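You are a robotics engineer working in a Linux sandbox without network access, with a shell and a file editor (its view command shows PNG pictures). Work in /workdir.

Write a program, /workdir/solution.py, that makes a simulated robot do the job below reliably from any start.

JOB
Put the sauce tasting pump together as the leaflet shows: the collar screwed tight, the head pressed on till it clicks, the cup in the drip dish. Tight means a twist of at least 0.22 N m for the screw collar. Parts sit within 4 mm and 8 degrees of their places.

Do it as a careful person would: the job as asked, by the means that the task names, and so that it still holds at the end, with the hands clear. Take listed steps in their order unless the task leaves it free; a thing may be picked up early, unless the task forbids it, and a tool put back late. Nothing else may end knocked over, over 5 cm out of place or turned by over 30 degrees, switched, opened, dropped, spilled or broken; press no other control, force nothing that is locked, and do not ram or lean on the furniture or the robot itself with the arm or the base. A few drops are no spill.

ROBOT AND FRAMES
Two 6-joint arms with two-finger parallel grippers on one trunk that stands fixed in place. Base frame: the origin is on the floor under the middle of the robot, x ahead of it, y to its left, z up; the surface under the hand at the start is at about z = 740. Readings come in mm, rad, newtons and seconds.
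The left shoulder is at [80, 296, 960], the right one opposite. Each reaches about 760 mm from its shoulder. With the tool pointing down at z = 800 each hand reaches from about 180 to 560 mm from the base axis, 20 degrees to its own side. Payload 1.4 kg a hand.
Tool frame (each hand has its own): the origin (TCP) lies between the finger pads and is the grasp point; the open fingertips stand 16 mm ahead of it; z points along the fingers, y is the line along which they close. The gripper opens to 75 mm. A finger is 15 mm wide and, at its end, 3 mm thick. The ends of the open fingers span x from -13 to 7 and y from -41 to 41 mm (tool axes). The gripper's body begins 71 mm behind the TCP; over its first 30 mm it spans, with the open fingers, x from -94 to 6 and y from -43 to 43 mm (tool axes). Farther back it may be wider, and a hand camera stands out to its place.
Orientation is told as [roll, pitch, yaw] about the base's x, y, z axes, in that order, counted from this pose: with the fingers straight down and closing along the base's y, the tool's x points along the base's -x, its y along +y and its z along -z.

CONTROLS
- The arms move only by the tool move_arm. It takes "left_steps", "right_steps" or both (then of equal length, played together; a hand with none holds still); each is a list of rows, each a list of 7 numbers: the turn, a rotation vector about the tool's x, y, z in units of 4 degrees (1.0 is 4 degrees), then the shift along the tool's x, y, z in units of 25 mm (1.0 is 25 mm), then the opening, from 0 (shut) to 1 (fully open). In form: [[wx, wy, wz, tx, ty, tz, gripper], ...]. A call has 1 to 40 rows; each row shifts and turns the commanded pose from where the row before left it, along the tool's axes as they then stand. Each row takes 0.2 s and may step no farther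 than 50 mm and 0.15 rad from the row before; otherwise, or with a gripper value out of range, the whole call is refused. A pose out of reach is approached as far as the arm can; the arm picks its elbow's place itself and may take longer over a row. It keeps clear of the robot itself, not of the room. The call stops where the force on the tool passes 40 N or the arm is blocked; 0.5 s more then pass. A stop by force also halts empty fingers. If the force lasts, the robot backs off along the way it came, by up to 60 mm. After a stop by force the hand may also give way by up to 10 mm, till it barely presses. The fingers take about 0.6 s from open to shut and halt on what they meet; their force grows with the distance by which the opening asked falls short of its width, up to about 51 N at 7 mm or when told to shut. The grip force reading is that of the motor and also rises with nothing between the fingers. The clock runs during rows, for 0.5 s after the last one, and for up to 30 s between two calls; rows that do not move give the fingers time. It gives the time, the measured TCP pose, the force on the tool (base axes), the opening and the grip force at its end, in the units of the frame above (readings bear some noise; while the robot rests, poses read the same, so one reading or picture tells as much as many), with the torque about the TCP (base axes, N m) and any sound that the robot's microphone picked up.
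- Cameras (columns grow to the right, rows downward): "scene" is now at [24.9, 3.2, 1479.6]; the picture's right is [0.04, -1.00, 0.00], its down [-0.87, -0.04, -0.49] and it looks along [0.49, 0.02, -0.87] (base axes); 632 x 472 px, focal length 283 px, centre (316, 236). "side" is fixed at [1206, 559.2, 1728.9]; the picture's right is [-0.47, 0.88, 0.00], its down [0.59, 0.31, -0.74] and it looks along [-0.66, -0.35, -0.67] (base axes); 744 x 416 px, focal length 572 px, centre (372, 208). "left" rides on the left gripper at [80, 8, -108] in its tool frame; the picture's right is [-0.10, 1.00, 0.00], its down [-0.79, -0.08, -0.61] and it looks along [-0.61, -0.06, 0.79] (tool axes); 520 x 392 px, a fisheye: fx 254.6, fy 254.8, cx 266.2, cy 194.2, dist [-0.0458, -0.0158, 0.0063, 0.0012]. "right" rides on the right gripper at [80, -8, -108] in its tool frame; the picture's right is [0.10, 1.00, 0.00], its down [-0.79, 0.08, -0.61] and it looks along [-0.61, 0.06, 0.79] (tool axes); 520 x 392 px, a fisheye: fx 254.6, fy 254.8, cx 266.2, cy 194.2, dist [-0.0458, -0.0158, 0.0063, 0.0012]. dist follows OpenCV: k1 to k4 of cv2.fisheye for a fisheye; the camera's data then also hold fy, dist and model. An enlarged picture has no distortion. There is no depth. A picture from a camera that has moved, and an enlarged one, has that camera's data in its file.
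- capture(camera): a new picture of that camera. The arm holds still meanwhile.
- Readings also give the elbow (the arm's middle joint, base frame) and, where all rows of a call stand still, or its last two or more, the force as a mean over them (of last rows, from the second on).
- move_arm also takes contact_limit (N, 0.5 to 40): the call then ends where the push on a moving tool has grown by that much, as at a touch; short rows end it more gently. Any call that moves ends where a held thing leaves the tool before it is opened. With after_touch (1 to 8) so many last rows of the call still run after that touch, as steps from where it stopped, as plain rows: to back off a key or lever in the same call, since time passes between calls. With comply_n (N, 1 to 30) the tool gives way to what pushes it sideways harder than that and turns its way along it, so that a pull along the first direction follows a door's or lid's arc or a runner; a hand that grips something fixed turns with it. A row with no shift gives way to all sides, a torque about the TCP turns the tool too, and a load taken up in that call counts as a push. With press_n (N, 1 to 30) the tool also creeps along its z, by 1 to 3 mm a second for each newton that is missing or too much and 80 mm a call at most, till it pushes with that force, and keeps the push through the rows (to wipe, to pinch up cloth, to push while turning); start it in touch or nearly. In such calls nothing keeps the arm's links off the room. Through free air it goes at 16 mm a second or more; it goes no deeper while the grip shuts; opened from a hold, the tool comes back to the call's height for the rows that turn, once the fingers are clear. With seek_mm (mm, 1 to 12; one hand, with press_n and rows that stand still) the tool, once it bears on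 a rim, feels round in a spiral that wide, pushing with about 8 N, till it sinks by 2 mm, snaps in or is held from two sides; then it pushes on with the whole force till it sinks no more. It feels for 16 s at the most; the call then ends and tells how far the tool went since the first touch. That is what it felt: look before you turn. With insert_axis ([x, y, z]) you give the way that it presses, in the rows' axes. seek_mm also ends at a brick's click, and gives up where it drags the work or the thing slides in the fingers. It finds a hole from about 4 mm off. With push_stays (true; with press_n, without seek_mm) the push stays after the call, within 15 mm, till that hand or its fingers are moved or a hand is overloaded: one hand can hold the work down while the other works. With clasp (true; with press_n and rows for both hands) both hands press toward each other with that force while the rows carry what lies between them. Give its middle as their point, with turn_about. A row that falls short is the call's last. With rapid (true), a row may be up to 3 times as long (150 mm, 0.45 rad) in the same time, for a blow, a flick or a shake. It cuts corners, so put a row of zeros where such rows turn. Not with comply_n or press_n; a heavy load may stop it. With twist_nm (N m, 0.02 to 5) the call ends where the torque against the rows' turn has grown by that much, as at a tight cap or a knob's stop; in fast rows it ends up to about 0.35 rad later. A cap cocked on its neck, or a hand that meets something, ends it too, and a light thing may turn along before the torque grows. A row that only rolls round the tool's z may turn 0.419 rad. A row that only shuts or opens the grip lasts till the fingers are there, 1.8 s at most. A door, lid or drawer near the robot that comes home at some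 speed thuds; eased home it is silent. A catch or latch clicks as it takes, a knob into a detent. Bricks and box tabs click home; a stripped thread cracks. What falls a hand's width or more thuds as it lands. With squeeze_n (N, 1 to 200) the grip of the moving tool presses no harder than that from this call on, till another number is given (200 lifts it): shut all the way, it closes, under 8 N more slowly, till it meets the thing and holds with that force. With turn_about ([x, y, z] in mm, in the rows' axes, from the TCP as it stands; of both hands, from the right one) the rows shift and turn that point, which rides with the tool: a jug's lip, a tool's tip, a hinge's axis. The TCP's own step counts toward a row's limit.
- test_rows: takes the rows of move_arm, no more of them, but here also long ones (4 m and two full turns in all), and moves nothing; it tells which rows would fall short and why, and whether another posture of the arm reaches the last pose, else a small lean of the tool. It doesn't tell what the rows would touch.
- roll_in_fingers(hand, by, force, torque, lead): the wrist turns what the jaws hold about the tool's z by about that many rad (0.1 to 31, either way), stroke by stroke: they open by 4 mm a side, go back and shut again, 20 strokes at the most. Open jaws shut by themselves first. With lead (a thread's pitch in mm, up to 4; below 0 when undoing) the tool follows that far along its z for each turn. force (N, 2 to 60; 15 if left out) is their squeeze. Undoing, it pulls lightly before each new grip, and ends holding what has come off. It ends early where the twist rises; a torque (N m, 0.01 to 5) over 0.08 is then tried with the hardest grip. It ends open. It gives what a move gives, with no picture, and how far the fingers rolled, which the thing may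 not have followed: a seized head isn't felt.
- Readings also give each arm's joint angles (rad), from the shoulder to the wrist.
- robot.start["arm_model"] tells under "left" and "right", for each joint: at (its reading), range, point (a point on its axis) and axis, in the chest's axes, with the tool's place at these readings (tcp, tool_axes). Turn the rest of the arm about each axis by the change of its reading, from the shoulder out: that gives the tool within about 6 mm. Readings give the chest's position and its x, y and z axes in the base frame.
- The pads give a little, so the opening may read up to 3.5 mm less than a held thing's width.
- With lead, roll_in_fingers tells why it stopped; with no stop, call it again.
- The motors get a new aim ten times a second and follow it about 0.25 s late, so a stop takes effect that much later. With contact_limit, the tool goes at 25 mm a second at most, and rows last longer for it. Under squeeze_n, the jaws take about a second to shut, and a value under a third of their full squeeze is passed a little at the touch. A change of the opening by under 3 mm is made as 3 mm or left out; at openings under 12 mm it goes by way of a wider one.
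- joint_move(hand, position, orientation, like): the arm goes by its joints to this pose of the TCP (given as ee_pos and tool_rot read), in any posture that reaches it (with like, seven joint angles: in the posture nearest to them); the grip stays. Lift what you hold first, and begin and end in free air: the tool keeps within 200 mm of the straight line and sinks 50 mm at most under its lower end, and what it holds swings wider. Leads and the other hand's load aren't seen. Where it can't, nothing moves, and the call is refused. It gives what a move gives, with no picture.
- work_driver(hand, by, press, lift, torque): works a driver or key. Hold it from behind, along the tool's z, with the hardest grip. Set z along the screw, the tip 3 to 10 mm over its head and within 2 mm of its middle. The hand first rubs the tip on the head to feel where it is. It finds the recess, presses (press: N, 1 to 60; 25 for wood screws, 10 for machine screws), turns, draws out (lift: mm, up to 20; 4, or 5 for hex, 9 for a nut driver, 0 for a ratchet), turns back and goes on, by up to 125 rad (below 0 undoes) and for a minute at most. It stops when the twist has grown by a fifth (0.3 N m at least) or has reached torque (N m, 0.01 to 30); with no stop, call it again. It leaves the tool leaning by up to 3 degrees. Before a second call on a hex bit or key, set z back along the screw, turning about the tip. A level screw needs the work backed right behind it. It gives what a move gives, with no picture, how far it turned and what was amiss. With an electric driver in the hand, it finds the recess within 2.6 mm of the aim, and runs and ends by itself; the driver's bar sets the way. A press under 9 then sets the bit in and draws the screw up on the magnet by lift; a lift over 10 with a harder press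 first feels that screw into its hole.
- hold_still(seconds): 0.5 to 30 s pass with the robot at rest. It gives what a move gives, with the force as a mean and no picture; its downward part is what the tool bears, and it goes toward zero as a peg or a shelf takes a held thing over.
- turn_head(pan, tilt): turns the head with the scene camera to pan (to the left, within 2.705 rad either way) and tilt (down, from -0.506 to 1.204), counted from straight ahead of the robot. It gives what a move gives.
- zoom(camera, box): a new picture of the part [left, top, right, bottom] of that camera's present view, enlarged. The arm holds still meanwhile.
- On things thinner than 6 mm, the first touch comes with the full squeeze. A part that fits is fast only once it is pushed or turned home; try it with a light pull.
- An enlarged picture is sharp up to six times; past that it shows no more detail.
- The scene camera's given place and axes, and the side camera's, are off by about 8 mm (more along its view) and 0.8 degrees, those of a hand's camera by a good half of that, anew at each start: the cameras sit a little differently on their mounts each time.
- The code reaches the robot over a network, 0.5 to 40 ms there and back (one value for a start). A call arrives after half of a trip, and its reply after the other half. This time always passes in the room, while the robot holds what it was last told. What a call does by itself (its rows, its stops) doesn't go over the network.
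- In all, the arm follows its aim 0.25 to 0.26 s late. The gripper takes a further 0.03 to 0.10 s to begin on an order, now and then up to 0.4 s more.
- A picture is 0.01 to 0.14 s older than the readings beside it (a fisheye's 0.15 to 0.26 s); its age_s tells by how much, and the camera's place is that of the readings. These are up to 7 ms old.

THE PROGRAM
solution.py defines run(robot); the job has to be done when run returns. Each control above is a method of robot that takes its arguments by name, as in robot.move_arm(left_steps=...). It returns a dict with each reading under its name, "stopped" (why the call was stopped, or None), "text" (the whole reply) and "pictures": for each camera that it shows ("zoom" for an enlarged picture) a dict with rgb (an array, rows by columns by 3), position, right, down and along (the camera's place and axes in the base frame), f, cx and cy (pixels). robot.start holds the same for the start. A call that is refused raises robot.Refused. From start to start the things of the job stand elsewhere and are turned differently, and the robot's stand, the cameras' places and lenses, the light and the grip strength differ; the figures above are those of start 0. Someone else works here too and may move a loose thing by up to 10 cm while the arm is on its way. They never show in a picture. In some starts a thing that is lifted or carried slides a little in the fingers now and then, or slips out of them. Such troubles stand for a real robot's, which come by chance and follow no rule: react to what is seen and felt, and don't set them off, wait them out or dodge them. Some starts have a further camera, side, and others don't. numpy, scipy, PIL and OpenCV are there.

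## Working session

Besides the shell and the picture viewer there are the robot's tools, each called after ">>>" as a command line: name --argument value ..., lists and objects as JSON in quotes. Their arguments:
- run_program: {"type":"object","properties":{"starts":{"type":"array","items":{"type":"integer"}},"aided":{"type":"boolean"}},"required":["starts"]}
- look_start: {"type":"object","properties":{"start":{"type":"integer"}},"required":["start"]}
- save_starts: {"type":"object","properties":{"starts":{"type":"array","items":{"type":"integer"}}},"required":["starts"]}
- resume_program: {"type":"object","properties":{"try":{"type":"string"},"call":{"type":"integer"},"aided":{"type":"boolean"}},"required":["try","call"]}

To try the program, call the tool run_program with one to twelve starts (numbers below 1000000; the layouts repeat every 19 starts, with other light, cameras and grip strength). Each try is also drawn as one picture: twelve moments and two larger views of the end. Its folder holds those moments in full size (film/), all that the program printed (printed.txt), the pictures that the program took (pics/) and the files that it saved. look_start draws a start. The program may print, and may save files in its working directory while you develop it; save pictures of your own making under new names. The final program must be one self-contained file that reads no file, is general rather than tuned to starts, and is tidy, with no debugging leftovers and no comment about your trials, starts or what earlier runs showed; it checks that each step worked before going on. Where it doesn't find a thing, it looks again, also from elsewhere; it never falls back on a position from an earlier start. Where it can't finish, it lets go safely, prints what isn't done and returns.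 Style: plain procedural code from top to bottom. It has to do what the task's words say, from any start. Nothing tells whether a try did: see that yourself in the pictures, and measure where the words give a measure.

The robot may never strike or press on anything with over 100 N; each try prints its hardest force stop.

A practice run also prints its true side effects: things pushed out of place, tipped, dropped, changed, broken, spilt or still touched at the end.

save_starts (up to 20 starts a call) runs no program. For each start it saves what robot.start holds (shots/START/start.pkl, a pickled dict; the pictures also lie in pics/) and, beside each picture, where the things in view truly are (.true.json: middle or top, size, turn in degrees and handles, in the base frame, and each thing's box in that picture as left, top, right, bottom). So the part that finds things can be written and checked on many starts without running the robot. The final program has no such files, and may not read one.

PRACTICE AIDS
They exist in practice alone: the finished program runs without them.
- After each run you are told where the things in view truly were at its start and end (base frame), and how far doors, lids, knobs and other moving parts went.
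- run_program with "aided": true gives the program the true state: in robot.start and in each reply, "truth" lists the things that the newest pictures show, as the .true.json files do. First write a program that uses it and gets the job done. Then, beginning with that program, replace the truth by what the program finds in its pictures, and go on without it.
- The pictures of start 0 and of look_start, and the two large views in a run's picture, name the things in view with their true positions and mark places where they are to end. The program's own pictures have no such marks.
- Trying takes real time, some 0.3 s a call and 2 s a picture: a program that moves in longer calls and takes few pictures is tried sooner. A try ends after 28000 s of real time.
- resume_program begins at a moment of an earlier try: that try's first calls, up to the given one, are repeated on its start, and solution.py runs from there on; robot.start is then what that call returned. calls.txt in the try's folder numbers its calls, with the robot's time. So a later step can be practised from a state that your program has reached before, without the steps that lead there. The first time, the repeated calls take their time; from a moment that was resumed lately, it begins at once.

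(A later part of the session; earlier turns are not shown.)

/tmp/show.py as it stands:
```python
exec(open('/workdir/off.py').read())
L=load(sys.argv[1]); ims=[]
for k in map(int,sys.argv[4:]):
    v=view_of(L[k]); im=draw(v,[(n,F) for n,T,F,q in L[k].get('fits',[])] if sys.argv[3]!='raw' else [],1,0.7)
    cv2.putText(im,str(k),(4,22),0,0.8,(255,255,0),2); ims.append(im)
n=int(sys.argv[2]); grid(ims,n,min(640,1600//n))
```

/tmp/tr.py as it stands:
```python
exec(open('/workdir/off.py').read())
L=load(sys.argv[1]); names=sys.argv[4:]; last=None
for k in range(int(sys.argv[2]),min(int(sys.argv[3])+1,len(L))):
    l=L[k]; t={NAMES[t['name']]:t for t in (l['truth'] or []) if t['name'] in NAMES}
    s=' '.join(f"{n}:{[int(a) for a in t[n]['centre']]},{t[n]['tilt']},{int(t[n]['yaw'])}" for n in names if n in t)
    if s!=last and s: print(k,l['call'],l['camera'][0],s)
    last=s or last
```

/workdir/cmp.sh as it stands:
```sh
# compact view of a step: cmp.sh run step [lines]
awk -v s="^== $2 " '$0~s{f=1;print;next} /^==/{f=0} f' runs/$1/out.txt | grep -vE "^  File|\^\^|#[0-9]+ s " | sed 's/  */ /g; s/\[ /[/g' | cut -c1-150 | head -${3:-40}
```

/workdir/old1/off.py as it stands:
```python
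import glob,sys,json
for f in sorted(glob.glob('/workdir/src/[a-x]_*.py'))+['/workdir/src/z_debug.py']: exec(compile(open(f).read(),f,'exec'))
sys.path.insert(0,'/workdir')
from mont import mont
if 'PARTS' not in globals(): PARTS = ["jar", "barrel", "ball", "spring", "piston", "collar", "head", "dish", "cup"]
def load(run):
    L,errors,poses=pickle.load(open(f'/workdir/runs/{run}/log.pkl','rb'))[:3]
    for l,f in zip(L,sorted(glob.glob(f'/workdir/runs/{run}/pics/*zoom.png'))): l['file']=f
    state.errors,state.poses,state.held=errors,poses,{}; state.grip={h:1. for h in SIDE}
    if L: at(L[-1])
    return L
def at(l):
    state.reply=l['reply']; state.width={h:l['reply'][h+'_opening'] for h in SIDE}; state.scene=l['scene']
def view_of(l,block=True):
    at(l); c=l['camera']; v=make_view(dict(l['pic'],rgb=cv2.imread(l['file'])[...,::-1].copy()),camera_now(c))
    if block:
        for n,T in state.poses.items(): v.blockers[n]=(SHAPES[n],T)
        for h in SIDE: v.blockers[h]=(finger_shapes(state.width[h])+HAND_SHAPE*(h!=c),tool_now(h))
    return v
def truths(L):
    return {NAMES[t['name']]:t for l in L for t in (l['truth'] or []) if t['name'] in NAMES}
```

View /workdir/m.png

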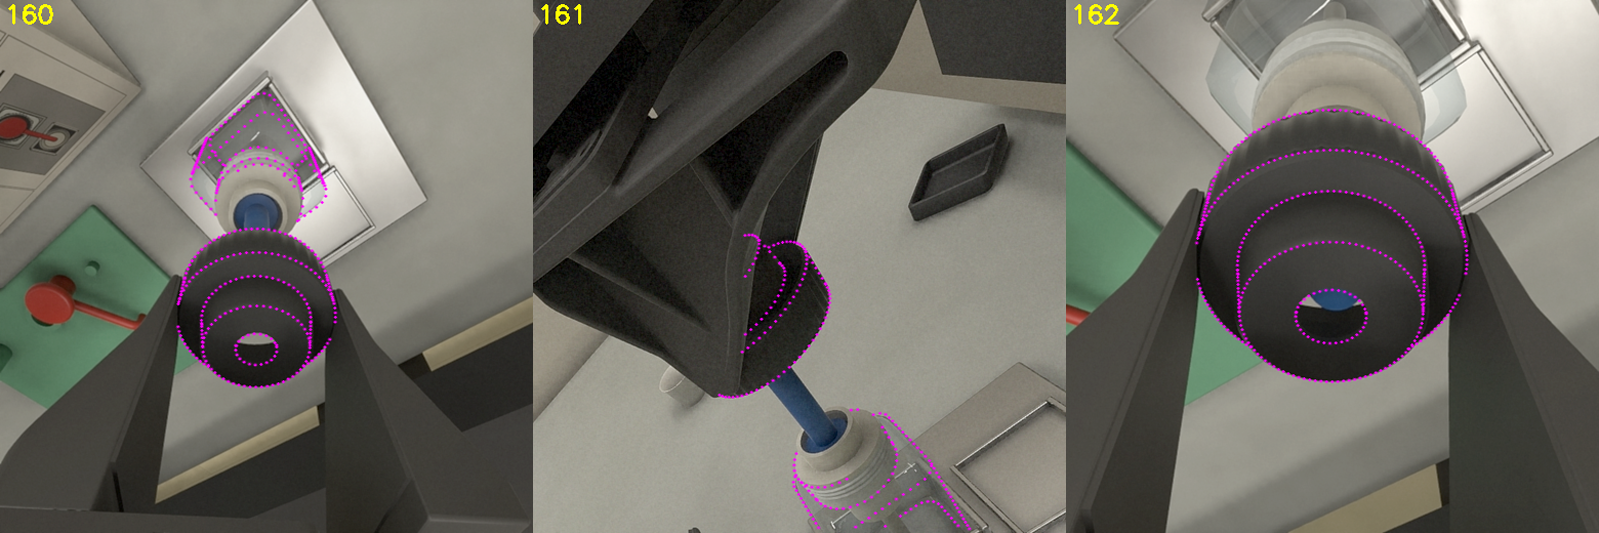

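```bash
cd /workdir; sh cmp.sh 033_start63 12 90 | cut -c1-170; sh cmp.sh 033_start63 14 30
```

```text
== 12 the cup in the dish at call 2016 t 2244
 plan left True 0.54 44 57.32
 #319 l stand q0.65 sh0.23 s1 d[0.2 0. 0.3][0.1 2.4 0.2]
 #320 l cup q0.50 sh1.00 s1 d[0.1 0.2 1. ][-2.2 2.1 -0.6]
 #321 l cup q0.47 sh1.00 s1 d[0.1 -0.1 -0.1][1. 1.7 -1.3]
 #322 l cup q0.69 sh1.00 s1 d[0.1 -0. -2.2][-0.9 1.4 -1.4]
 take: missing -0.72 lag [-0.79 1.6 -1.32]
 #323 l cup q0.57 sh1.00 s2 d[0.1 0.3 0.5][-1. -1. -1.5]
 width 37.3 force 12.6
 grasp off [0.04 0.66 -0.08 0.49 -0.9 -0.18]
 !! 2060 move_arm stopped in row 1 (left hand): the held thing left the tool; the commanded pose is now the measured one []
 TROUBLE the left arm was stopped: stopped in row 1 (left hand): the held thing left the tool; the commanded pose is now the measured one
 #324 l cup q0.55 sh0.83 s2 d[0.5 -4.5 -0.1][2.2 -1. 2.7]
 goal cost 1.76
 TROUBLE there is no clear way for the left arm
 #325 l cup q0.59 sh0.79 s2 d[-0.8 0.5 -0.5][2. -0.4 0.1]
 goal cost 0.07
 #326 l cup q0.52 sh0.86 s2 d[2.8 1.5 0. ][0.8 -1.4 -1.1]
 #327 l cup q0.47 sh1.00 s0 d[1.5 0.6 0. ][0.7 1.8 0.3]
 plan left True 0.36 44 56.47
 #331 l cup q0.45 sh1.00 s1 d[-0.3 0.4 0.1][-0.1 1.7 0.4]
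 #332 l cup q0.42 sh1.00 s1 d[0.2 -0.1 0.1][1.7 1. -0.2]
 #333 l cup q0.69 sh1.00 s3 d[-0.8 -0.2 0.2][-1.3 0. -0.1]
 take: missing 0.1 lag [-0.98 0.57 -4.84]
 #334 l cup q0.58 sh1.00 s0 d[0.1 -0. -0.2][-0.5 -0. -0.7]
 !! 2130 move_arm stopped in row 3 (left hand): the held thing left the tool; the commanded pose is now the measured one ['heard: crack']
 width 37.6 force 1.5
 grasp off [0.36 0.5 -0.01 1.04 -2.18 -0.47]
 #335 l cup q0.65 sh0.92 s1 d[-2.8 -1. -0.2][1.1 -1.9 1.7]
 goal cost 0.79
 #336 l cup q0.76 sh0.89 s10 d[-1.9 5.1 2.4][0.1 -2.6 -2.3]
 #337 l dish q0.49 sh0.91 s2 d[-0.1 -0. 0.1][-1.6 -1. 1.2]
 #337 l cup q0.75 sh0.89 s0 d[-0.2 0.4 0.2][0.1 -0.6 -0. ]
 #338 r dish q0.59 sh0.81 s1 d[0.1 0.1 0.1][-0.9 0.6 0.5]
 #338 r cup q0.73 sh0.68 s1 d[0.2 -0. 0.8][-0.5 0.9 -0.1]
 off [0.03 -0.22 -0.41 -1.48 -1.04 0.32]
 #339 l dish q0.56 sh0.75 s1 d[-0.2 0.2 -0. ][-0. -0.6 0.6]
 #339 l cup q0.77 sh0.89 s0 d[-0.1 0.1 0.2][0. 0. -0.]
 #340 r dish q0.57 sh0.74 s0 d[0. 0.1 0.1][0. -0.1 0.1]
 #340 r cup q0.69 sh0.69 s0 d[0.3 0.1 -0.1][0.1 -0.1 -0. ]
 off [-0.33 -0.1 -0.05 -0.04 -0.43 0.65]
 fit: lag [-3.24 3.42 -7.44]
 #341 l dish q0.43 sh0.63 s2 d[0. 0.3 0.2][1.5 0.9 0. ]
 #341 l cup q0.56 sh0.73 s0 d[0. -0.6 -0.1][-0.6 0.8 0.3]
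 #342 r dish q0.55 sh0.69 s1 d[-0.1 0.3 -0.1][-0.1 -0.1 -0.1]
 #342 r cup q0.58 sh0.63 s1 d[0.1 0.3 0.1][0.7 -0.7 0.2]
 fit: off [-0.63 -1.2 -0.25 0.95 -3.43 0.75]
 #343 l dish q0.55 sh0.79 s1 d[-0.1 0.1 0. ][0.2 -1.7 0.5]
 #343 l cup q0.60 sh1.00 s0 d[0.3 -0.3 0. ][0.4 -0.1 -0.4]
 #344 r dish q0.61 sh0.60 s1 d[-0.1 0.3 -0. ][-0.2 0. -0.9]
 #344 r cup q0.66 sh0.97 s3 d[-0. 1.6 -0.1][-0.3 0.2 0.5]
 in seat [-0.76 -0.21 -120.3 -2.66 -0.56 0.8 ]
 truth {'dish': ([368.0, -49.0, 758.0], 0, -90.0), 'cup': ([369.0, -51.0, 772.0], 0, -23.0)}
== 14 the cup in the middle of the dish at call 2203 t 2461
 #347 l dish q0.58 sh0.82 s1 d[-0. 0. 0.2][2. -0. 0.8]
 #347 l cup q0.54 sh0.99 s0 d[-0. -0.1 0. ][0.4 0.1 0.2]
 #348 r dish q0.63 sh0.71 s1 d[-0.1 0.3 0.1][-1.3 0.4 -0.7]
 #348 r cup q0.64 sh0.99 s1 d[-0.1 0.4 -0. ][0. 0.2 0.5]
 misplaced cup [0. 0. 0. -0.53 2.24 0. ]
 #349 r stand q0.71 sh0.63 s1 d[0.2 -0.2 -0.3][0.7 -0.1 1.1]
 #350 r cup q0.77 sh0.91 s2 d[0. 0.6 -0. ][-1.9 0.3 0.8]
 #351 r cup q0.70 sh0.87 s0 d[0.2 -0.2 -0. ][-0.3 -0.2 0.8]
 #352 r cup q0.86 sh0.83 s1 d[0.5 -0.2 -0. ][0.2 0.5 0.4]
 take: missing 0.18 lag [-0.01 -0.22 -0.39]
 #353 r cup q0.66 sh0.66 s2 d[0.6 -0. -0. ][0.4 0.1 0.1]
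 width 38.0 force 2.3
 grasp off [-0.23 0.23 0.09 0.2 -0.17 -0.98]
 #354 l dish q0.52 sh0.78 s1 d[-0.3 0.1 -0. ][-1.3 -0.7 0.3]
 #354 l cup q0.53 sh0.88 s1 d[-1.4 -0.4 -0. ][2.4 0.3 -0.9]
 #355 r dish q0.66 sh0.79 s1 d[-0. 0.2 -0.1][0.8 0.1 -0.3]
 #355 r cup q0.65 sh1.00 s1 d[0.2 0.5 -0. ][0.7 -0.7 -0.2]
 misplaced cup [0. 0. 0. -3.18 0.25 0. ]
 #356 r stand q0.70 sh0.61 s0 d[0.1 -0.1 -0.2][0.7 0.1 0.9]
 #357 r cup q0.73 sh0.92 s2 d[0.4 0.8 -0.1][-1.5 0.3 0.7]
 #358 r cup q0.68 sh0.87 s3 d[0.9 -0.4 -0. ][-0.3 -0.7 1. ]
 #359 r cup q0.71 sh0.66 s2 d[0.6 0.2 -0.1][0. 0.6 0.2]
 take: missing -0.55 lag [-0.46 -1.36 -0.72]
 #360 r cup q0.68 sh0.64 s1 d[0.6 0. -0.2][0.1 0.6 0.2]
 !! 2291 move_arm stopped in row 3 (right hand): the held thing left the tool; the commanded pose is now the measured one []
 width 37.3 force 5.2
 grasp off [-0.11 -0.31 0.8 -2.54 0.4 -0.84]
 #361 l dish q0.51 sh0.82 s2 d[-0.4 -0.1 -0.1][-1. -1. 1.5]
 #361 l cup q0.57 sh0.87 s1 d[-0.7 -0.5 0. ][2.9 -0.7 -1.8]
```

```bash
cd /workdir; sh cmp.sh 033_start64 12 120 | grep -v "^ #.* \(dish\|stand\)" | cut -c1-170; sh cmp.sh 033_start59 12 40 | grep -v "^ #"
```

```text
== 12 the cup in the dish at call 2032 t 2045
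 plan right True 0.75 44 47.56
 #327 r cup q0.65 sh1.00 s2 d[-1.2 0.1 0.1][-0.9 1.3 1.9]
 #328 r cup q0.56 sh1.00 s1 d[-0.3 -0.2 -0.1][-0.5 1.1 0.7]
 #329 r cup q0.49 sh1.00 s0 d[-0.2 -0.2 -0. ][0.3 -0.1 0.1]
 take: missing 0.18 lag [0.01 -1.5 -1.19]
 #330 r cup q0.45 sh1.00 s0 d[-0.2 -0.1 0.5][-0.3 0.4 -0.1]
 width 38.2 force 1.9
 grasp off [0.47 0.09 -0.27 -1.05 -0.34 0.66]
 #331 r cup q0.40 sh0.95 s1 d[1.3 -1.6 -0.7][0.5 -0.4 -0.9]
 goal cost 0.08
 TROUBLE there is no clear way for the right arm
 #332 r cup q0.40 sh0.95 s0 d[0.1 -0.2 -0.2][0. -0. -0.1]
 goal cost 0.08
 TROUBLE there is no clear way for the right arm
 #333 r cup q0.40 sh0.95 s0 d[0.1 0. -0.1][0. -0. -0.]
 goal cost 0.24
 #334 r cup q0.38 sh0.95 s0 d[-0.4 0.3 -0.1][0.2 -0.1 0.1]
 #335 r cup q0.51 sh1.00 s3 d[0.8 1. -1.1][2.8 2. 4.7]
 plan right True 0.42 44 26.16
 #339 r cup q0.45 sh1.00 s2 d[-0.7 -0.7 1.8][-0.3 -1.1 0.3]
 #340 r cup q0.41 sh1.00 s2 d[-0.6 -0.6 -0.8][-0.9 0.7 1.2]
 #341 r cup q0.40 sh1.00 s2 d[-0.3 -0.2 -0.3][-0.7 1.4 0.7]
 take: missing -0.6 lag [-0.58 -0.97 -2.16]
 #342 r cup q0.39 sh1.00 s1 d[-0.4 -0.3 -0.1][-0.2 -0. 0.5]
 width 39.3 force 4.1
 grasp off [0.07 -0.21 0.04 -0.12 0.03 -1.49]
 !! 2133 move_arm stopped in row 10 (right hand): the held thing left the tool; the commanded pose is now the measured one []
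 TROUBLE the right arm was stopped: stopped in row 10 (right hand): the held thing left the tool; the commanded pose is now the measured one
 #343 r cup q0.38 sh0.92 s1 d[2.6 2.3 -1.4][-0.8 -1.2 -2.1]
 goal cost 0.05
 !! 2140 move_arm stopped in row 20 (right hand): the held thing left the tool; the commanded pose is now the measured one []
 TROUBLE the right arm was stopped: stopped in row 20 (right hand): the held thing left the tool; the commanded pose is now the measured one
 #344 r cup q0.14 sh0.91 s7 d[-5. -1.4 -5.7][1.2 -2. 1. ]
 #344 r cup q0.24 sh0.93 s4 d[6.7 -3.3 -3.3][-0.5 -1.8 9. ]
 located cup 0.81 scene [276.4 4.82 758. ] [0. 0. 1.]
 plan left True 0.72 44 56.15
 #357 l cup q0.52 sh1.00 s2 d[0.1 0.9 0.5][-2.6 0.4 0. ]
 #358 l cup q0.54 sh1.00 s0 d[0.2 -0. -0.2][0.3 -1. 0.4]
 #359 l cup q0.60 sh1.00 s1 d[-0.1 0.1 -1. ][0.9 0.4 0.7]
 take: missing -0.27 lag [1.89 -1.45 -0.01]
 #360 l cup q0.50 sh1.00 s2 d[-0.2 -0.2 0.1][1.8 -1.3 0.8]
 !! 2194 move_arm stopped in row 3 (left hand): the held thing left the tool; the commanded pose is now the measured one ['heard: crack']
 width 37.5 force 1.5
 grasp off [-0.14 -0.02 -0.2 -0.42 -0.66 -0.02]
 #361 l cup q0.76 sh0.91 s1 d[-2.7 -0.8 -0.7][-0.8 2.6 1.1]
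 goal cost 4.94
 TROUBLE the cup lies badly in the fingers
 #362 l cup q0.72 sh0.88 s0 d[0.2 -0.5 -0.9][-0.2 0.4 0. ]
 goal cost 0.03
 #363 l cup q0.72 sh0.88 s0 d[-0.1 0.3 -0.5][-0. 0.1 0. ]
 #364 l cup q0.44 sh1.00 s4 d[-1.4 0.5 0.1][2.6 -7.9 -2.5]
 plan right True 0.61 44 47.32
 #368 r cup q0.38 sh1.00 s1 d[0.9 0.6 -0.1][-1.5 0.2 -0.9]
 #369 r cup q0.32 sh1.00 s1 d[0.5 0.3 0. ][-0.4 -0.6 -0.5]
 located cup 0.47 right [364.07 -209.98 758. ] [0. 0. -1.]
 #371 r cup q0.24 sh1.00 s2 d[0. 0.5 -0.2][0.7 3.3 2.2]
 located cup 0.49 right [361.53 -209.58 758. ] [0. 0. 1.]
 #372 r cup q0.32 sh1.00 s1 d[0. 0.4 -0. ][-0.8 2.3 -1.5]
 TROUBLE the cup is not where it was
 located cup 0.67 scene [361.05 -204.73 758. ] [0. 0. 1.]
 plan right True 0.81 44 45.59
 #385 r cup q0.37 sh1.00 s0 d[0.3 -0.2 -0.1][-0.5 -0.6 -0.1]
 #386 r cup q0.33 sh1.00 s0 d[0.2 0. 0.4][-0. -0.4 -0.3]
 located cup 0.54 right [362.03 -208.92 758. ] [0. 0. -1.]
 #388 r cup q0.23 sh1.00 s7 d[1. -0.3 1. ][0.5 9.3 -0.1]
 located cup 0.51 right [362.03 -208.92 758. ] [0. 0. 1.]
 #389 r cup q0.33 sh1.00 s1 d[0.5 0.4 0. ][-1. 2.3 -0.5]
 TROUBLE the cup is not where it was
 located cup 0.66 scene [361.02 -204.73 758. ] [0. 0. 1.]
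 plan left True 0.84 44 55.73
 #402 l cup q0.55 sh1.00 s4 d[-1.3 0.8 -0.5][0.2 -1.7 1.8]
 #403 l cup q0.61 sh1.00 s1 d[-0.4 -0.2 0.2][1.5 -0.3 2. ]
 #404 l cup q0.68 sh1.00 s1 d[-0.2 -0.3 -0.6][1.6 0.1 0.9]
 take: missing -1.62 lag [0.62 1.88 -2.95]
 #405 l cup q0.68 sh1.00 s1 d[0.1 -0. -0. ][-0.1 -0.8 1. ]
 !! 2324 move_arm stopped in row 3 (left hand): the held thing left the tool; the commanded pose is now the measured one []
 width 37.1 force 5.0
 grasp off [0.19 -0. 0.11 -1.64 -0.32 -1.54]
 #406 l cup q0.63 sh0.88 s1 d[0.9 0.3 -2.7][0.7 0.5 0.5]
 goal cost 0.44
 #407 l cup q0.56 sh0.90 s0 d[0.6 0.1 -0.1][0.4 -0.2 -0.3]
 #408 l cup q0.72 sh0.85 s2 d[-4.1 -1.1 0. ][-0.4 1.7 1.2]
 #409 r cup q0.34 sh0.61 s1 d[0. -0.3 -0.5][-0.3 1. -0.2]
 off [3.98 0.94 -0.07 -0.68 -0.56 -0.47]
 #410 l cup q0.66 sh0.84 s0 d[0.3 -0.8 -0.4][-0.1 0.7 -0.1]
 #411 r cup q0.37 sh0.59 s1 d[0.3 0. -0.2][-0.2 0.1 -0.3]
 off [-0.41 1.01 0.28 -1.88 -1.01 -0.2 ]
 #412 l cup q0.64 sh0.85 s0 d[-0.7 0.7 0.3][-0.1 0.4 0.3]
 #413 r cup q0.31 sh0.58 s1 d[0.1 -0.1 -0.8][-0.6 1.4 -0.1]
 off [0.6 -0.74 0.06 1.53 0.19 0.33]
 #414 l cup q0.65 sh0.84 s0 d[0.1 0.2 0.1][-0. 0.3 0. ]
 #415 r cup q0.32 sh0.57 s1 d[0.2 -0.1 -1. ][-0.5 1.1 -0.1]
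 off [-0.32 -0.18 -0.15 -0.28 -0.82 0.07]
 #416 l cup q0.64 sh0.85 s0 d[0. 0.1 -0. ][0.1 0.1 0. ]
 #417 r cup q0.32 sh0.56 s1 d[0.2 -0.1 -1. ][-0.3 0.9 -0.2]
 off [-0.01 -0.06 0.21 0.56 -0.05 -0.26]
 fit: lag [-6.87 4.77 -9.48]
 #418 l cup q0.70 sh0.72 s0 d[0.1 -0.1 -0.1][0.3 -0.5 0.1]
 #419 r cup q0.26 sh0.54 s1 d[-0. 0.1 -0.6][-0.7 2. -0.3]
 fit: off [-0.75 -1.34 -0.39 6.09 -3.11 1.67]
 #420 l cup q0.74 sh1.00 s2 d[1.8 2.5 0. ][-2.1 1.6 -0.6]
 #421 r cup q0.58 sh1.00 s2 d[0.1 -0.5 0.1][1.5 -1. -0.7]
 in seat [1.55 0.4 -150.28 -2.26 -4.51 0.26]
 truth {'dish': ([369.0, 50.0, 758.0], 0, 90.0), 'cup': ([373.0, 48.0, 772.0], 0, 25.0)}
== 12 the cup in the dish at call 1410 t 1482
 plan right True 0.75 44 56.25
 take: missing -1.87 lag [-1.97 1.8 -0.99]
 width 38.8 force 3.7
 grasp off [1.05 0.17 0.79 -0.36 -0.37 -0.59]
 goal cost 1.03
 off [-0.68 0.42 0. 0.15 4.14 -0.14]
 off [-0.45 -0.04 0.48 0.6 -0.26 0.75]
 fit: lag [-4.59 -1.93 -7.87]
 fit: off [-0.75 0.27 -0.26 2.14 0.62 0.23]
 in seat [-0.91 -1.18 179.97 0.41 2.7 -0.11]
 truth {'dish': ([319.0, 49.0, 758.0], 0, -90.0), 'cup': ([321.0, 49.0, 772.0], 0, -81.0)}
```

```bash
cd /workdir; cat src/y_cup.py src/y_grip.py src/y_probe.py; ls runs; cat runs/032_start43/printed.txt | head -50; grep -l "cup" runs/*/printed.txt
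```

```text
def run(robot):
    robot=Spy(robot); resume(robot); name="cup"; base=drawbacks
    globals()["drawbacks"]=lambda name,hand,start,grasps: np.abs(np.degrees(np.arccos(-(start@grasps)[:,2,2]))-55)/20
    for label,g in (("top 8",grip(44,(33,35),(-2,8),8,give=20)),("low 4",grip(39,(21,23),(-2,9),4,give=20,room=22)),("low 8",grip(39,(21,23),(-2,9),8,give=20,room=22)),("low 15",grip(39,(21,23),(-2,9),15,give=20,room=22)),
                    ("wall",grip(2,(31,33),(-0.5,11.5),12,walls=(-20.3,20.3),slope=9,room=16))):
        try:
            if g.width<40 and g.width>5:
                g.width=46; grasps_of(name,g); g.width=39
            GRIPS["cup"]=[g]; check_table(name); start=pose_of(name)
            plan=best_carry(name,start,turned_copies(name,start),15)
            if not plan: print(label,"no plan",len(g.grasps)); continue
            close_on(name,plan); hand=plan.hand; w=[(state.width[hand],state.reply[hand+"_grip_force"])]
            lift_clear(name); w.append((state.width[hand],state.reply[hand+"_grip_force"])); ok=still_held(name); n0=len(LOG)-1; h0=state.known[name]
            travel(hand,PARKED); w.append((state.width[hand],state.reply[hand+"_grip_force"])); ok2=still_held(name)
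            print(label,hand,round(np.degrees(np.arccos(-(start@plan.grasp)[2,2]))),w,ok,ok2,"pic",n0,len(LOG)-1,"q",[round(l["fits"][-1][3],2) for l in LOG[-2:]],"slip",motion_between(h0,state.known[name])/([DEG]*3+[1]*3),"vs plan",motion_between(EYE,state.known[name]@plan.grasp)/([DEG]*3+[1]*3))
            set_down(name,turned_copies(name,start))
        except Trouble as t: print(label,"TROUBLE",t); recover()
        save()
    park(); save()
def run(robot):
    begin(Spy(robot))
    try:
        aided_survey(); against_truth()
        for h in SIDE: calibrate(h); against_truth()
        for yaw,tilt in ((-60,-30),(30,-30),(-110,10)):
            T=shift(360,80,900)@spin("z",yaw*DEG)@spin("y",tilt*DEG)@DOWN
            q=solve_joints("left",T); print(joint_slack("left",q)); travel("right",PARKED); travel("left",q)
            c=spot(tool_now("left"),-20,0,-70); photograph("scene",c,150)
            for d,o in (((0,1,0),75),((.6,1,-.3),20),((0,1,-.8),75)):
                look_from("right",c,[d],330); set_fingers("left",o); photograph("right",c,160)
    except Exception: traceback.print_exc()
    pickle.dump(LOG, open("log.pkl", "wb"))
import re
def run(robot):
    robot=Spy(robot); begin(robot); park(); R=[]
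    for hand in SIDE:
        s=SIDE[hand]
        travel(hand,solve_joints(hand,shift(330,120*s,930)@DOWN)); cur=state.aim[hand]; n=0
        while n<170:
            mode=n%4
            T=shift(rng.uniform(300,360),s*rng.uniform(-150,480),rng.uniform(750,830))@spin("z",rng.uniform(-3.14,3.14))@spin("y",rng.uniform(-1,1))@DOWN; d=np.array([-4.5,0,0])
            if mode==3: T=shift(rng.uniform(100,200),T[1,3],rng.uniform(930,960))@axes(0,T[:3,0],T[:3,2]); d=np.array([0,0,-4.])
            P=shift(*(np.arange(40)[:,None]*d).T)@T; q=solve_joints(hand,P)
            cl=distance_to(TRUNK,*arm_balls(hand,q,hand_balls(75)))
            k=np.argmax(cl<-3)
            if cl[0]<40 or k==0 or joint_slack(hand,q[:k+1]).min()<0.02: continue
            op=rng.choice([25,50,75]); poses=np.array([cur,*P[:k+1]]); steps=inv(poses[:-1])@poses[1:]
            rows=np.column_stack([Rotation.from_matrix(steps[:,:3,:3]).as_rotvec()/(4*DEG),steps[:,:3,3]/25,np.full(len(steps),op/75)])
            r=robot.r.test_rows(**{hand+"_steps":rows.tolist()}); n+=1
            R.append((hand,P[:k+1],op,r["text"]))
        travel(hand,PARKED)
    pickle.dump(R,open("probe.pkl","wb"))
001_start0
003_start0
004_start0
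005_start0
005_start14
006_start18
006_start4
007_start11
007_start4
008_start0
008_start11
008_start14
008_start4
008_start7
008_start9
009_start0
009_start4
010_start0
010_start4
011_start20
011_start21
011_start22
011_start24
011_start25
011_start26
011_start27
011_start28
011_start29
012_start0
012_start19
013_start0
014_start0
015_start0
016_start0
017_start0
018_start0
019_start0
020_start0
021_start0
022_start0
023_start0
024_start0
025_start0
026_start0
026_start2
027_start0
027_start4
028_start0
028_start1
028_start10
028_start11
028_start2
028_start3
028_start4
028_start5
028_start6
028_start7
028_start8
028_start9
029_start4
030_start4
031_start39
031_start40
031_start41
031_start43
031_start44
031_start45
032_start43
033_start58
033_start59
033_start60
033_start62
033_start63
033_start64
runs/001_start0/printed.txt
runs/013_start0/printed.txt
runs/014_start0/printed.txt
runs/027_start0/printed.txt
runs/027_start4/printed.txt
runs/031_start39/printed.txt
runs/031_start40/printed.txt
runs/031_start41/printed.txt
runs/031_start43/printed.txt
runs/031_start44/printed.txt
runs/031_start45/printed.txt
runs/033_start58/printed.txt
runs/033_start60/printed.txt
runs/033_start62/printed.txt
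runs/033_start64/printed.txt
```

```bash
cd /workdir; python /tmp/show.py 033_start63 4 raw 323 324 334 335 353 360; cp m.png m2.png; python /tmp/show.py 033_start64 4 raw 330 331 342 343 360 361 405 406
```

```text
(no output)
```

View /workdir/m.png

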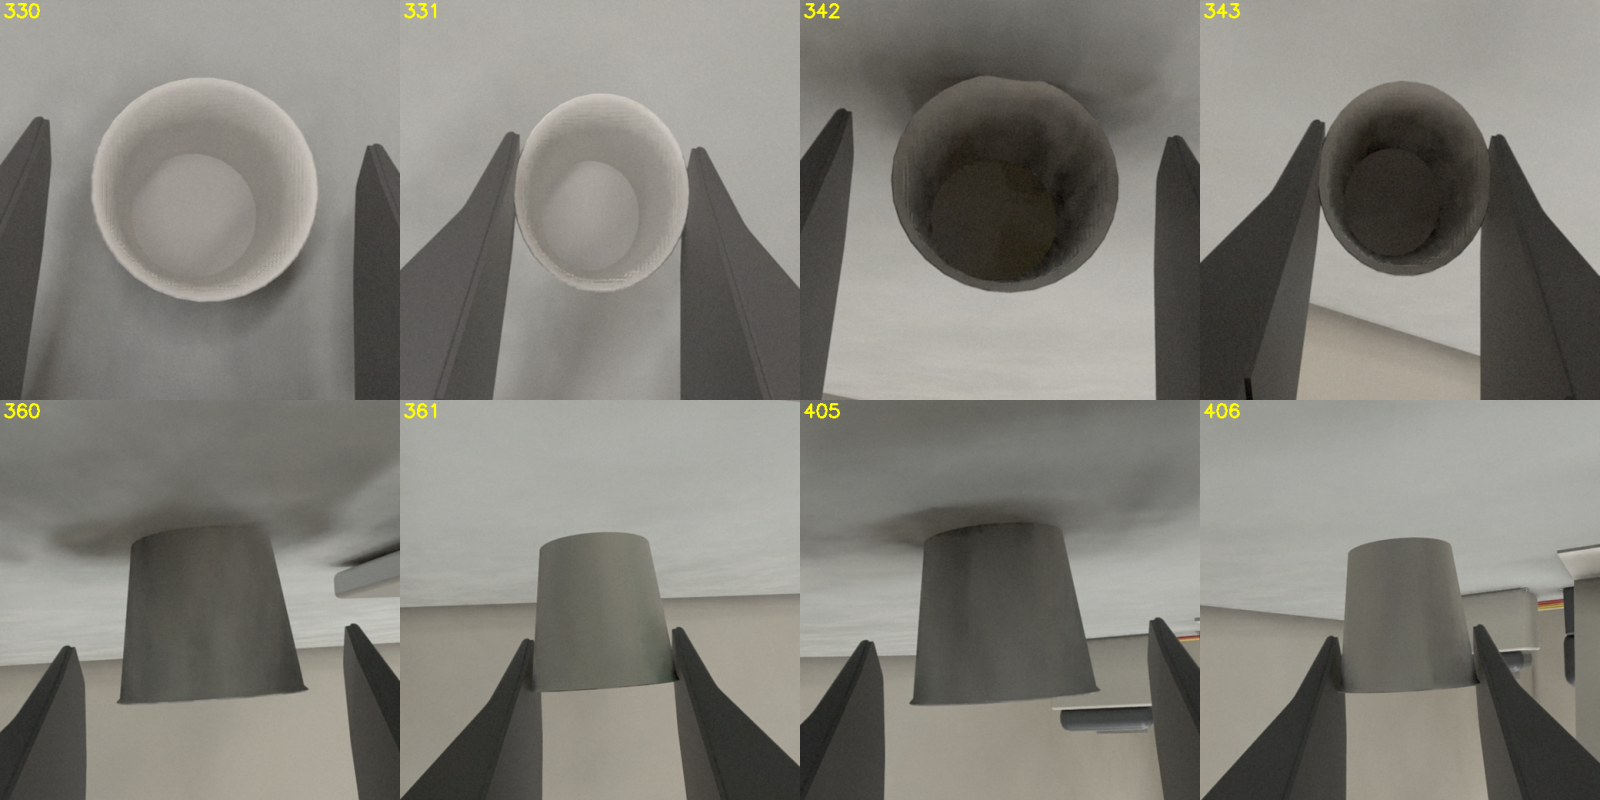

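```bash
cd /workdir; for r in 013_start0 014_start0 027_start0 027_start4; do echo "## $r"; grep -n -i -B1 -A3 "cup" runs/$r/printed.txt | cut -c1-220 | head -30; done; grep -l "top 8\|low 4" runs/*/solution.py; grep -l crack runs/*/out.txt runs/*/printed.txt
```

```text
## 013_start0
7-      #10 s dish q0.81 sh1.00 s0 d[-0.2  0.1 -0.4][-1.3 -0.3 -0.7]
8:      #10 s cup q0.75 sh1.00 s0 d[-0.1 -0.1 -0.1][-3.5  0.1  0.3]
9-      #10 s collar q0.84 sh1.00 s0 d[ 0.1  0.1 -0. ][-1.4 -0.1 -1.3]
10-      #10 s head q0.80 sh1.00 s1 d[-1.2 -4.4  1.1][ 0.2  0.4 -0.3]
11-      #10 s board q0.69 sh0.77 s2 d[0.1 0.7 0. ][-0.7  1.1 -0.8]
12:   off truth: {'jar': [1.0, -3.0, -0.0], 'barrel': [-0.0, 0.0, 0.0], 'ball': [-0.0, 2.0, 0.0], 'spring': [1.0, 2.0, 0.0], 'piston': [1.0, 2.0, 0.0], 'dish': [-1.0, -1.0, -0.0], 'cup': [-2.0, -0.0, -0.0], 'collar': [-1
13-      #11 l left q0.77 sh0.72 s0 d[ 0.2 -0.1  0.3][-1.   0.8  2.5]
14-      #12 l stand q0.91 sh1.00 s2 d[-0.5 -1.9 -1.8][ 7.8 -8.4 -8.6]
15-      #13 l left q0.77 sh0.56 s0 d[-0.1 -0.1 -0.1][-0. -0.  0.]
--
19-      #17 l stand q0.84 sh1.00 s2 d[-0.2  0.3  0.2][-1.1  2.2 -2.2]
20:   off truth: {'jar': [0.0, -3.0, -0.0], 'barrel': [-2.0, 0.0, 0.0], 'ball': [-2.0, 2.0, 0.0], 'spring': [-0.0, 2.0, 0.0], 'piston': [-1.0, 2.0, 0.0], 'dish': [-2.0, -1.0, -0.0], 'cup': [-3.0, 0.0, -0.0], 'collar': [-
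21-      #18 r right q0.78 sh0.70 s1 d[-0.2 -0.2 -0.1][-5.   2.   7.3]
22-      #19 r stand q0.91 sh1.00 s1 d[ 0.1  1.8 -0.1][ -4.    0.4 -11.7]
23-      #20 r right q0.84 sh0.56 s0 d[-0.1 -0.1  0.1][-0. -0.  0.]
--
27-      #24 r stand q0.86 sh1.00 s2 d[-0.2  0.6  0. ][-3.3  0.8 -3.2]
28:   off truth: {'jar': [2.0, -3.0, -0.0], 'barrel': [-1.0, 1.0, 0.0], 'ball': [-2.0, 2.0, 0.0], 'spring': [0.0, 2.0, 0.0], 'piston': [-0.0, 2.0, 0.0], 'dish': [-1.0, -0.0, -0.0], 'cup': [-1.0, 1.0, -0.0], 'collar': [-1
29-1.0214944496002452
30-0.7274942343905391
31-0.4076952247839487
## 014_start0
1:   off truth: {'jar': [2.0, -4.0, -0.0], 'barrel': [-1.0, 1.0, 0.0], 'ball': [-2.0, 2.0, 0.0], 'spring': [1.0, 3.0, 0.0], 'piston': [-1.0, 2.0, -0.0], 'dish': [-1.0, -1.0, -0.0], 'cup': [0.0, -1.0, 0.0], 'collar': [1.0
2-== jar at call 63 t 73
3-    plan right 0.07 34.68
4-      #25 r jar q0.68 sh1.00 s1 d[-0.1  0.4 -0.3][-2.1  4.1 -0.3]
## 027_start0
1-    22 TROUBLE the stand is nowhere to be seen
2:    1366 TROUBLE the cup is not where it was
3:    1393 TROUBLE the cup is not where it was
4:    1418 TROUBLE the cup is not where it was
5:    1443 TROUBLE the cup is not where it was
6:    1469 TROUBLE the cup is not where it was
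7:    1496 TROUBLE the cup is not where it was
8:    1521 TROUBLE the cup is not where it was
9:    1573 TROUBLE the cup is not where it was
10:FAILED at the cup in the dish <run_path>.Trouble: the cup is not where it was
11-calls 1573 pics 339 real 919 cpu 162
## 027_start4
1:    1455 TROUBLE the fingers missed the cup
2:    1467 TROUBLE the cup is not where it was
3-    1587 TROUBLE the left arm was stopped: stopped in row 7 (left hand): the held thing left the tool; the commanded pose is now the measured one
4:    1632 TROUBLE the fingers missed the cup
5:    1671 TROUBLE the fingers missed the cup
6:    1719 TROUBLE the fingers missed the cup
7:    1757 TROUBLE the fingers missed the cup
8:    1794 TROUBLE the fingers missed the cup
9:FAILED at the cup in the dish <run_path>.Trouble: the fingers missed the cup
10-calls 1794 pics 320 real 1020 cpu 183
runs/029_start4/solution.py
runs/029_start4/out.txt
runs/033_start63/out.txt
runs/033_start64/out.txt
```

```bash
cd /workdir; cat runs/029_start4/printed.txt | cut -c1-260; grep -v "^      #" runs/029_start4/out.txt | cut -c1-170; sh cmp.sh 027_start4 12 200 | grep -v "^ #" | head -40; grep -n "^==" runs/027_start4/out.txt
```

```text
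top 8 right 55 [(35.4, 7.9), (35.4, 8.6), (35.0, 7.1)] True True pic 6 7 q [np.float64(0.46), np.float64(0.42)] slip [-0.46  1.32  1.62 -0.47  1.16  0.53] vs plan [-0.33  3.42  2.69 -2.08 -2.73  3.62]
low 4 right 50 [(36.4, 4.9), (36.4, 4.8), (36.4, 4.9)] True True pic 16 17 q [np.float64(0.55), np.float64(0.55)] slip [-0.03  0.49  0.14 -0.07  0.02  0.35] vs plan [ 0.06  2.18  1.28 -4.81 -1.47  3.69]
low 8 right 50 [(34.0, 1.2), (33.7, 9.5), (33.7, 9.1)] True True pic 26 27 q [np.float64(0.47), np.float64(0.51)] slip [ 0.02  0.39  0.21  0.13 -0.11  0.09] vs plan [ 0.16  3.69  3.   -0.88 -3.46  2.27]
low 15 right 49 [(35.0, 10.1), (35.0, 9.7), (33.0, 10.9)] True True pic 36 37 q [np.float64(0.49), np.float64(0.45)] slip [-0.6  -0.29  2.38 -0.99  1.16 -1.65] vs plan [ 0.14 -2.98 -0.02 -0.55 -1.37 -2.5 ]
wall no plan 0
resumed /workdir/runs/027_start4/marks.pkl 12 the cup in the dish
    take: missing -0.6 lag [ 2.51 -1.26 -2.98]
    width 35.4 force 7.9
    grasp off [ 0.29  0.65  0.19  1.63  0.09 -1.01]
    goal cost 0.71
    take: missing -2.17 lag [ 2.12  0.12 -3.1 ]
    width 36.4 force 4.9
    grasp off [-0.28  0.26 -0.2  -1.51  0.89 -0.05]
    goal cost 0.27
    take: missing 0.48 lag [ 0.46 -0.13 -4.54]
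    width 34.0 force 1.2
    grasp off [-0.05  0.53 -0.14  0.65  0.85 -0.79]
   !! 1573 move_arm None ['heard: crack']
    goal cost 0.67
    take: missing 0.09 lag [ 0.97  1.   -4.23]
    width 35.0 force 10.1
    grasp off [-0.08  0.58 -0.15  1.28  0.78 -0.5 ]
    goal cost 0.14
== 12 the cup in the dish at call 1425 t 1439
 plan right True 0.88 44 54.6
 take: missing -0.13 lag [1.97 -0.05 -3.62]
 width 36.0 force 9.0
 TROUBLE the fingers missed the cup
 plan right True 0.86 44 55.26
 TROUBLE the cup is not where it was
 located cup 0.54 right [399.77 -466.59 758. ] [0. 0. 1.]
 plan right False 0.04 44 25.14
 take: missing -1.01 lag [2.75 -0.63 -4.71]
 width 39.1 force 4.7
 grasp off [-0.13 0.05 -0.21 -0.8 0.32 -1.54]
 goal cost 0.0
 plan left True 0.89 44 56.73
 take: missing -2.15 lag [1.87 -1.49 -2.14]
 width 39.1 force 3.9
 grasp off [-0.02 0.42 -0.01 -0.56 -0.23 -1.08]
 goal cost 0.77
 !! 1587 move_arm stopped in row 7 (left hand): the held thing left the tool; the commanded pose is now the measured one []
 TROUBLE the left arm was stopped: stopped in row 7 (left hand): the held thing left the tool; the commanded pose is now the measured one
 located cup 0.69 right [368.68 -252.41 758. ] [0. 0. 1.]
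 plan right True 1.03 44 44.15
 take: missing -0.62 lag [0.37 0.49 -0.85]
 width 38.8 force 4.0
 TROUBLE the fingers missed the cup
 plan left True 1.34 44 56.7
 take: missing -1.15 lag [0.33 -0.08 -0.08]
 width 36.7 force 18.3
 TROUBLE the fingers missed the cup
 plan left True 1.45 44 57.6
 take: missing -1.64 lag [-0.41 -1. -1.67]
 width 36.4 force 4.9
 TROUBLE the fingers missed the cup
 plan left True 1.98 44 56.51
 take: missing -2.99 lag [0.11 0.29 -0.71]
 width 36.7 force 4.2
 TROUBLE the fingers missed the cup
 plan left True 2.17 44 57.64
 take: missing -1.05 lag [0.83 -0.92 0.07]
 width 36.7 force 4.9
1:== 0 the look round at call 0 t 0
31:== 1 the jar in the stand at call 78 t 93
94:== 2 the barrel in the jar at call 224 t 229
164:== 3 the ball in the barrel at call 427 t 424
214:== 4 the spring in the barrel at call 555 t 539
253:== 5 the barrel in the middle of the jar at call 652 t 634
277:== 6 the piston in the barrel at call 711 t 694
313:== 7 the barrel in the middle under the collar at call 818 t 797
339:== 8 the collar on the jar at call 889 t 864
374:== 9 the collar screwed tight at call 999 t 965
401:== 10 the head clicked on at call 1158 t 1172
438:== 11 the dish in its frame at call 1280 t 1288
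487:== 12 the cup in the dish at call 1425 t 1439
584:== 99 end at call 1794 t 1869
```

```bash
cd /workdir; python /tmp/tr.py 033_start58 0 320 ball barrel board | head -50; grep -v "^      #" runs/033_start58/out.txt | sed -n 1,40p | cut -c1-200
```

```text
0 5 s ball:[229, 81, 754],0,-109 barrel:[315, 197, 761],81,48
23 31 l ball:[229, 81, 754],0,-109 barrel:[315, 197, 761],81,48 board:[311, 136, 767],0,-87
37 78 s ball:[229, 81, 754],0,-109 barrel:[315, 197, 761],81,48
41 98 r ball:[229, 81, 754],0,-109 barrel:[315, 197, 761],81,48 board:[311, 136, 767],0,-87
56 191 s ball:[229, 81, 754],0,-109 barrel:[315, 197, 761],81,48
58 196 l ball:[229, 81, 754],0,-109 barrel:[315, 197, 761],81,48 board:[311, 136, 767],0,-87
63 226 l ball:[1827, 1163, 6],156,-13 barrel:[312, 197, 824],81,48 board:[311, 136, 767],0,-87
64 230 l ball:[2962, 1891, 6],77,-91 barrel:[444, -101, 927],0,75 board:[311, 136, 767],0,-87
65 243 l ball:[2980, 1902, 6],79,-46 barrel:[443, -104, 927],1,75 board:[311, 136, 767],0,-87
67 257 l ball:[2980, 1902, 6],79,-46 barrel:[439, -104, 919],0,75 board:[311, 136, 767],0,-87
69 268 l ball:[2980, 1902, 6],79,-46 barrel:[440, -103, 916],0,75 board:[311, 136, 767],0,-87
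71 282 l ball:[2980, 1902, 6],79,-46 barrel:[440, -100, 911],1,75 board:[311, 136, 767],0,-87
73 296 l ball:[2980, 1902, 6],79,-46 barrel:[441, -100, 915],0,75 board:[311, 136, 767],0,-87
75 348 l ball:[2980, 1902, 6],79,-46 barrel:[443, -102, 813],1,75 board:[311, 136, 767],0,-87
77 357 l ball:[2980, 1902, 6],79,-46 barrel:[442, -101, 813],0,75 board:[311, 136, 767],0,-87
79 363 s ball:[2980, 1902, 6],79,-46 barrel:[442, -101, 813],0,75
91 380 l ball:[2980, 1902, 6],79,-46 barrel:[442, -101, 813],0,75 board:[311, 136, 767],0,-87
92 384 r ball:[2980, 1902, 6],79,-46 barrel:[442, -101, 813],0,75
93 388 l ball:[2980, 1902, 6],79,-46 barrel:[442, -101, 813],0,75 board:[311, 136, 767],0,-87
94 392 r ball:[2980, 1902, 6],79,-46 barrel:[442, -101, 813],0,75
95 396 l ball:[2980, 1902, 6],79,-46 barrel:[442, -101, 813],0,75 board:[311, 136, 767],0,-87
96 400 r ball:[2980, 1902, 6],79,-46 barrel:[442, -101, 813],0,75
97 404 l ball:[2980, 1902, 6],79,-46 barrel:[442, -101, 813],0,75 board:[311, 136, 767],0,-87
100 416 r ball:[2980, 1902, 6],79,-46 barrel:[442, -101, 813],0,75
101 420 l ball:[2980, 1902, 6],79,-46 barrel:[442, -101, 813],0,75 board:[311, 136, 767],0,-87
104 432 r ball:[2980, 1902, 6],79,-46 barrel:[442, -101, 813],0,75
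105 436 l ball:[2980, 1902, 6],79,-46 barrel:[442, -101, 813],0,75 board:[311, 136, 767],0,-87
106 440 s ball:[2980, 1902, 6],79,-46 barrel:[442, -101, 813],0,75
116 452 r ball:[2980, 1902, 6],79,-46 barrel:[442, -101, 813],0,75 board:[311, 136, 767],0,-87
118 460 r ball:[2980, 1902, 6],79,-46 barrel:[442, -101, 813],0,75
119 464 l ball:[2980, 1902, 6],79,-46 barrel:[442, -101, 813],0,75 board:[311, 136, 767],0,-87
120 468 r ball:[2980, 1902, 6],79,-46 barrel:[442, -101, 813],0,75
121 472 l ball:[2980, 1902, 6],79,-46 barrel:[442, -101, 813],0,75 board:[311, 136, 767],0,-87
122 476 r ball:[2980, 1902, 6],79,-46 barrel:[442, -101, 813],0,75
123 480 l ball:[2980, 1902, 6],79,-46 barrel:[442, -101, 813],0,75 board:[311, 136, 767],0,-87
126 492 r ball:[2980, 1902, 6],79,-46 barrel:[442, -101, 813],0,75
127 496 l ball:[2980, 1902, 6],79,-46 barrel:[442, -101, 813],0,75 board:[311, 136, 767],0,-87
128 500 r ball:[2980, 1902, 6],79,-46 barrel:[442, -101, 813],0,75
129 504 l ball:[2980, 1902, 6],79,-46 barrel:[442, -101, 813],0,75 board:[311, 136, 767],0,-87
131 510 r ball:[2980, 1902, 6],79,-46 barrel:[442, -101, 813],0,75
132 514 l ball:[2980, 1902, 6],79,-46 barrel:[442, -101, 813],0,75 board:[311, 136, 767],0,-87
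133 518 s ball:[2980, 1902, 6],79,-46 barrel:[442, -101, 813],0,75
144 534 l ball:[2980, 1902, 6],79,-46 barrel:[442, -101, 813],0,75 board:[311, 136, 767],0,-87
145 538 r ball:[2980, 1902, 6],79,-46 barrel:[442, -101, 813],0,75
146 542 l ball:[2980, 1902, 6],79,-46 barrel:[442, -101, 813],0,75 board:[311, 136, 767],0,-87
147 546 r ball:[2980, 1902, 6],79,-46 barrel:[442, -101, 813],0,75
148 550 l ball:[2980, 1902, 6],79,-46 barrel:[442, -101, 813],0,75 board:[311, 136, 767],0,-87
149 554 r ball:[2980, 1902, 6],79,-46 barrel:[442, -101, 813],0,75
150 558 l ball:[2980, 1902, 6],79,-46 barrel:[442, -101, 813],0,75 board:[311, 136, 767],0,-87
153 570 r ball:[2980, 1902, 6],79,-46 barrel:[442, -101, 813],0,75
== 0 the look round at call 0 t 0
    located stand 0.86 scene [ 421.84 -105.46  755.  ] [0. 0. 1.]
    located leaflet 0.84 scene [608.15 137.64 872.  ] [0. 0. 1.]
    located board 0.82 scene [314.15 130.85 748.  ] [0. 0. 1.]
    located head 0.85 scene [441.42 331.54 756.  ] [0. 0. 1.]
    located piston 0.92 scene [472.79  20.61 773.  ] [0. 0. 1.]
    located dish 0.88 scene [ 314.19 -343.15  748.  ] [0. 0. 1.]
    located collar 0.75 scene [ 577.4 -304.8  754. ] [0. 0. 1.]
    located jar 0.81 scene [ 467.51 -273.8   792.  ] [0. 0. 1.]
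    located barrel 0.92 scene [319.17 192.82 761.5 ] [0.99 0.   0.16]
    located cup 0.77 scene [ 548.06 -391.46  758.  ] [0. 0. 1.]
    located spring 0.66 scene [453.18 130.16 758.  ] [0. 0. 1.]
    located ball 0.75 scene [235.71  77.7  754.  ] [0. 0. 1.]
   off truth: {'jar': [8.0, -5.0, 0.0], 'barrel': [6.0, -1.0, 2.0], 'ball': [6.0, -0.0, -0.0], 'spring': [6.0, -2.0, 0.0], 'piston': [8.0, -2.0, 0.0], 'dish': [5.0, -4.0, -0.0], 'cup': [7.0, -6.0, 0.0
== 1 the jar in the stand at call 77 t 117
    plan right True 0.07 56 37.33
    take: missing 0.38 lag [-0.16 -0.19 -0.25]
    width 55.3 force 27.3
    grasp off [-0.03 -0.28  0.13 -1.45  0.91 -0.23]
    goal cost 0.0
    off [-0.69  0.12  0.32  2.75 -0.58 -0.34]
    off [ 0.06  0.01  0.06  0.88 -0.39  0.46]
    off [-0.04  0.05 -0.16 -0.17 -0.21  0.13]
    fit: lag [-0.3  -0.31 -8.09]
    fit: off [-0.1  -0.7   0.05  0.72 -0.23  0.16]
    in seat [-0.39 -0.51 90.33  0.8  -0.22  0.03]
    truth {'jar': ([441.0, -100.0, 802.0], 0, -180.0), 'stand': ([408.0, -100.0, 760.0], 0, -90.0)}
== 2 the barrel in the jar at call 188 t 214
    plan left True 0.5 27 6.52
    take: missing 0.49 lag [ 1.26 -1.01 -1.04]
    width 26.0 force 26.6
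    grasp off [0.55 0.13 0.08 0.62 0.41 0.34]
   !! 224 move_arm None ['heard: thud']
    goal cost 0.16
    off [ 0.48  0.7   0.01 -3.28  1.77 -0.1 ]
    off [ 0.03  0.09  0.62  0.72  1.32 -0.41]
    off [ 0.12 -0.19 -0.01 -0.01  0.94 -0.35]
    off [-0.54 -0.46  0.21  1.57 -1.01  4.05]
    off [ 0.35  0.02 -0.12 -0.49 -0.81  0.26]
    fit: lag [ 0.42  4.04 -9.39]Exception ignored on flushing sys.stdout:
BrokenPipeError: [Errno 32] Broken pipe
```

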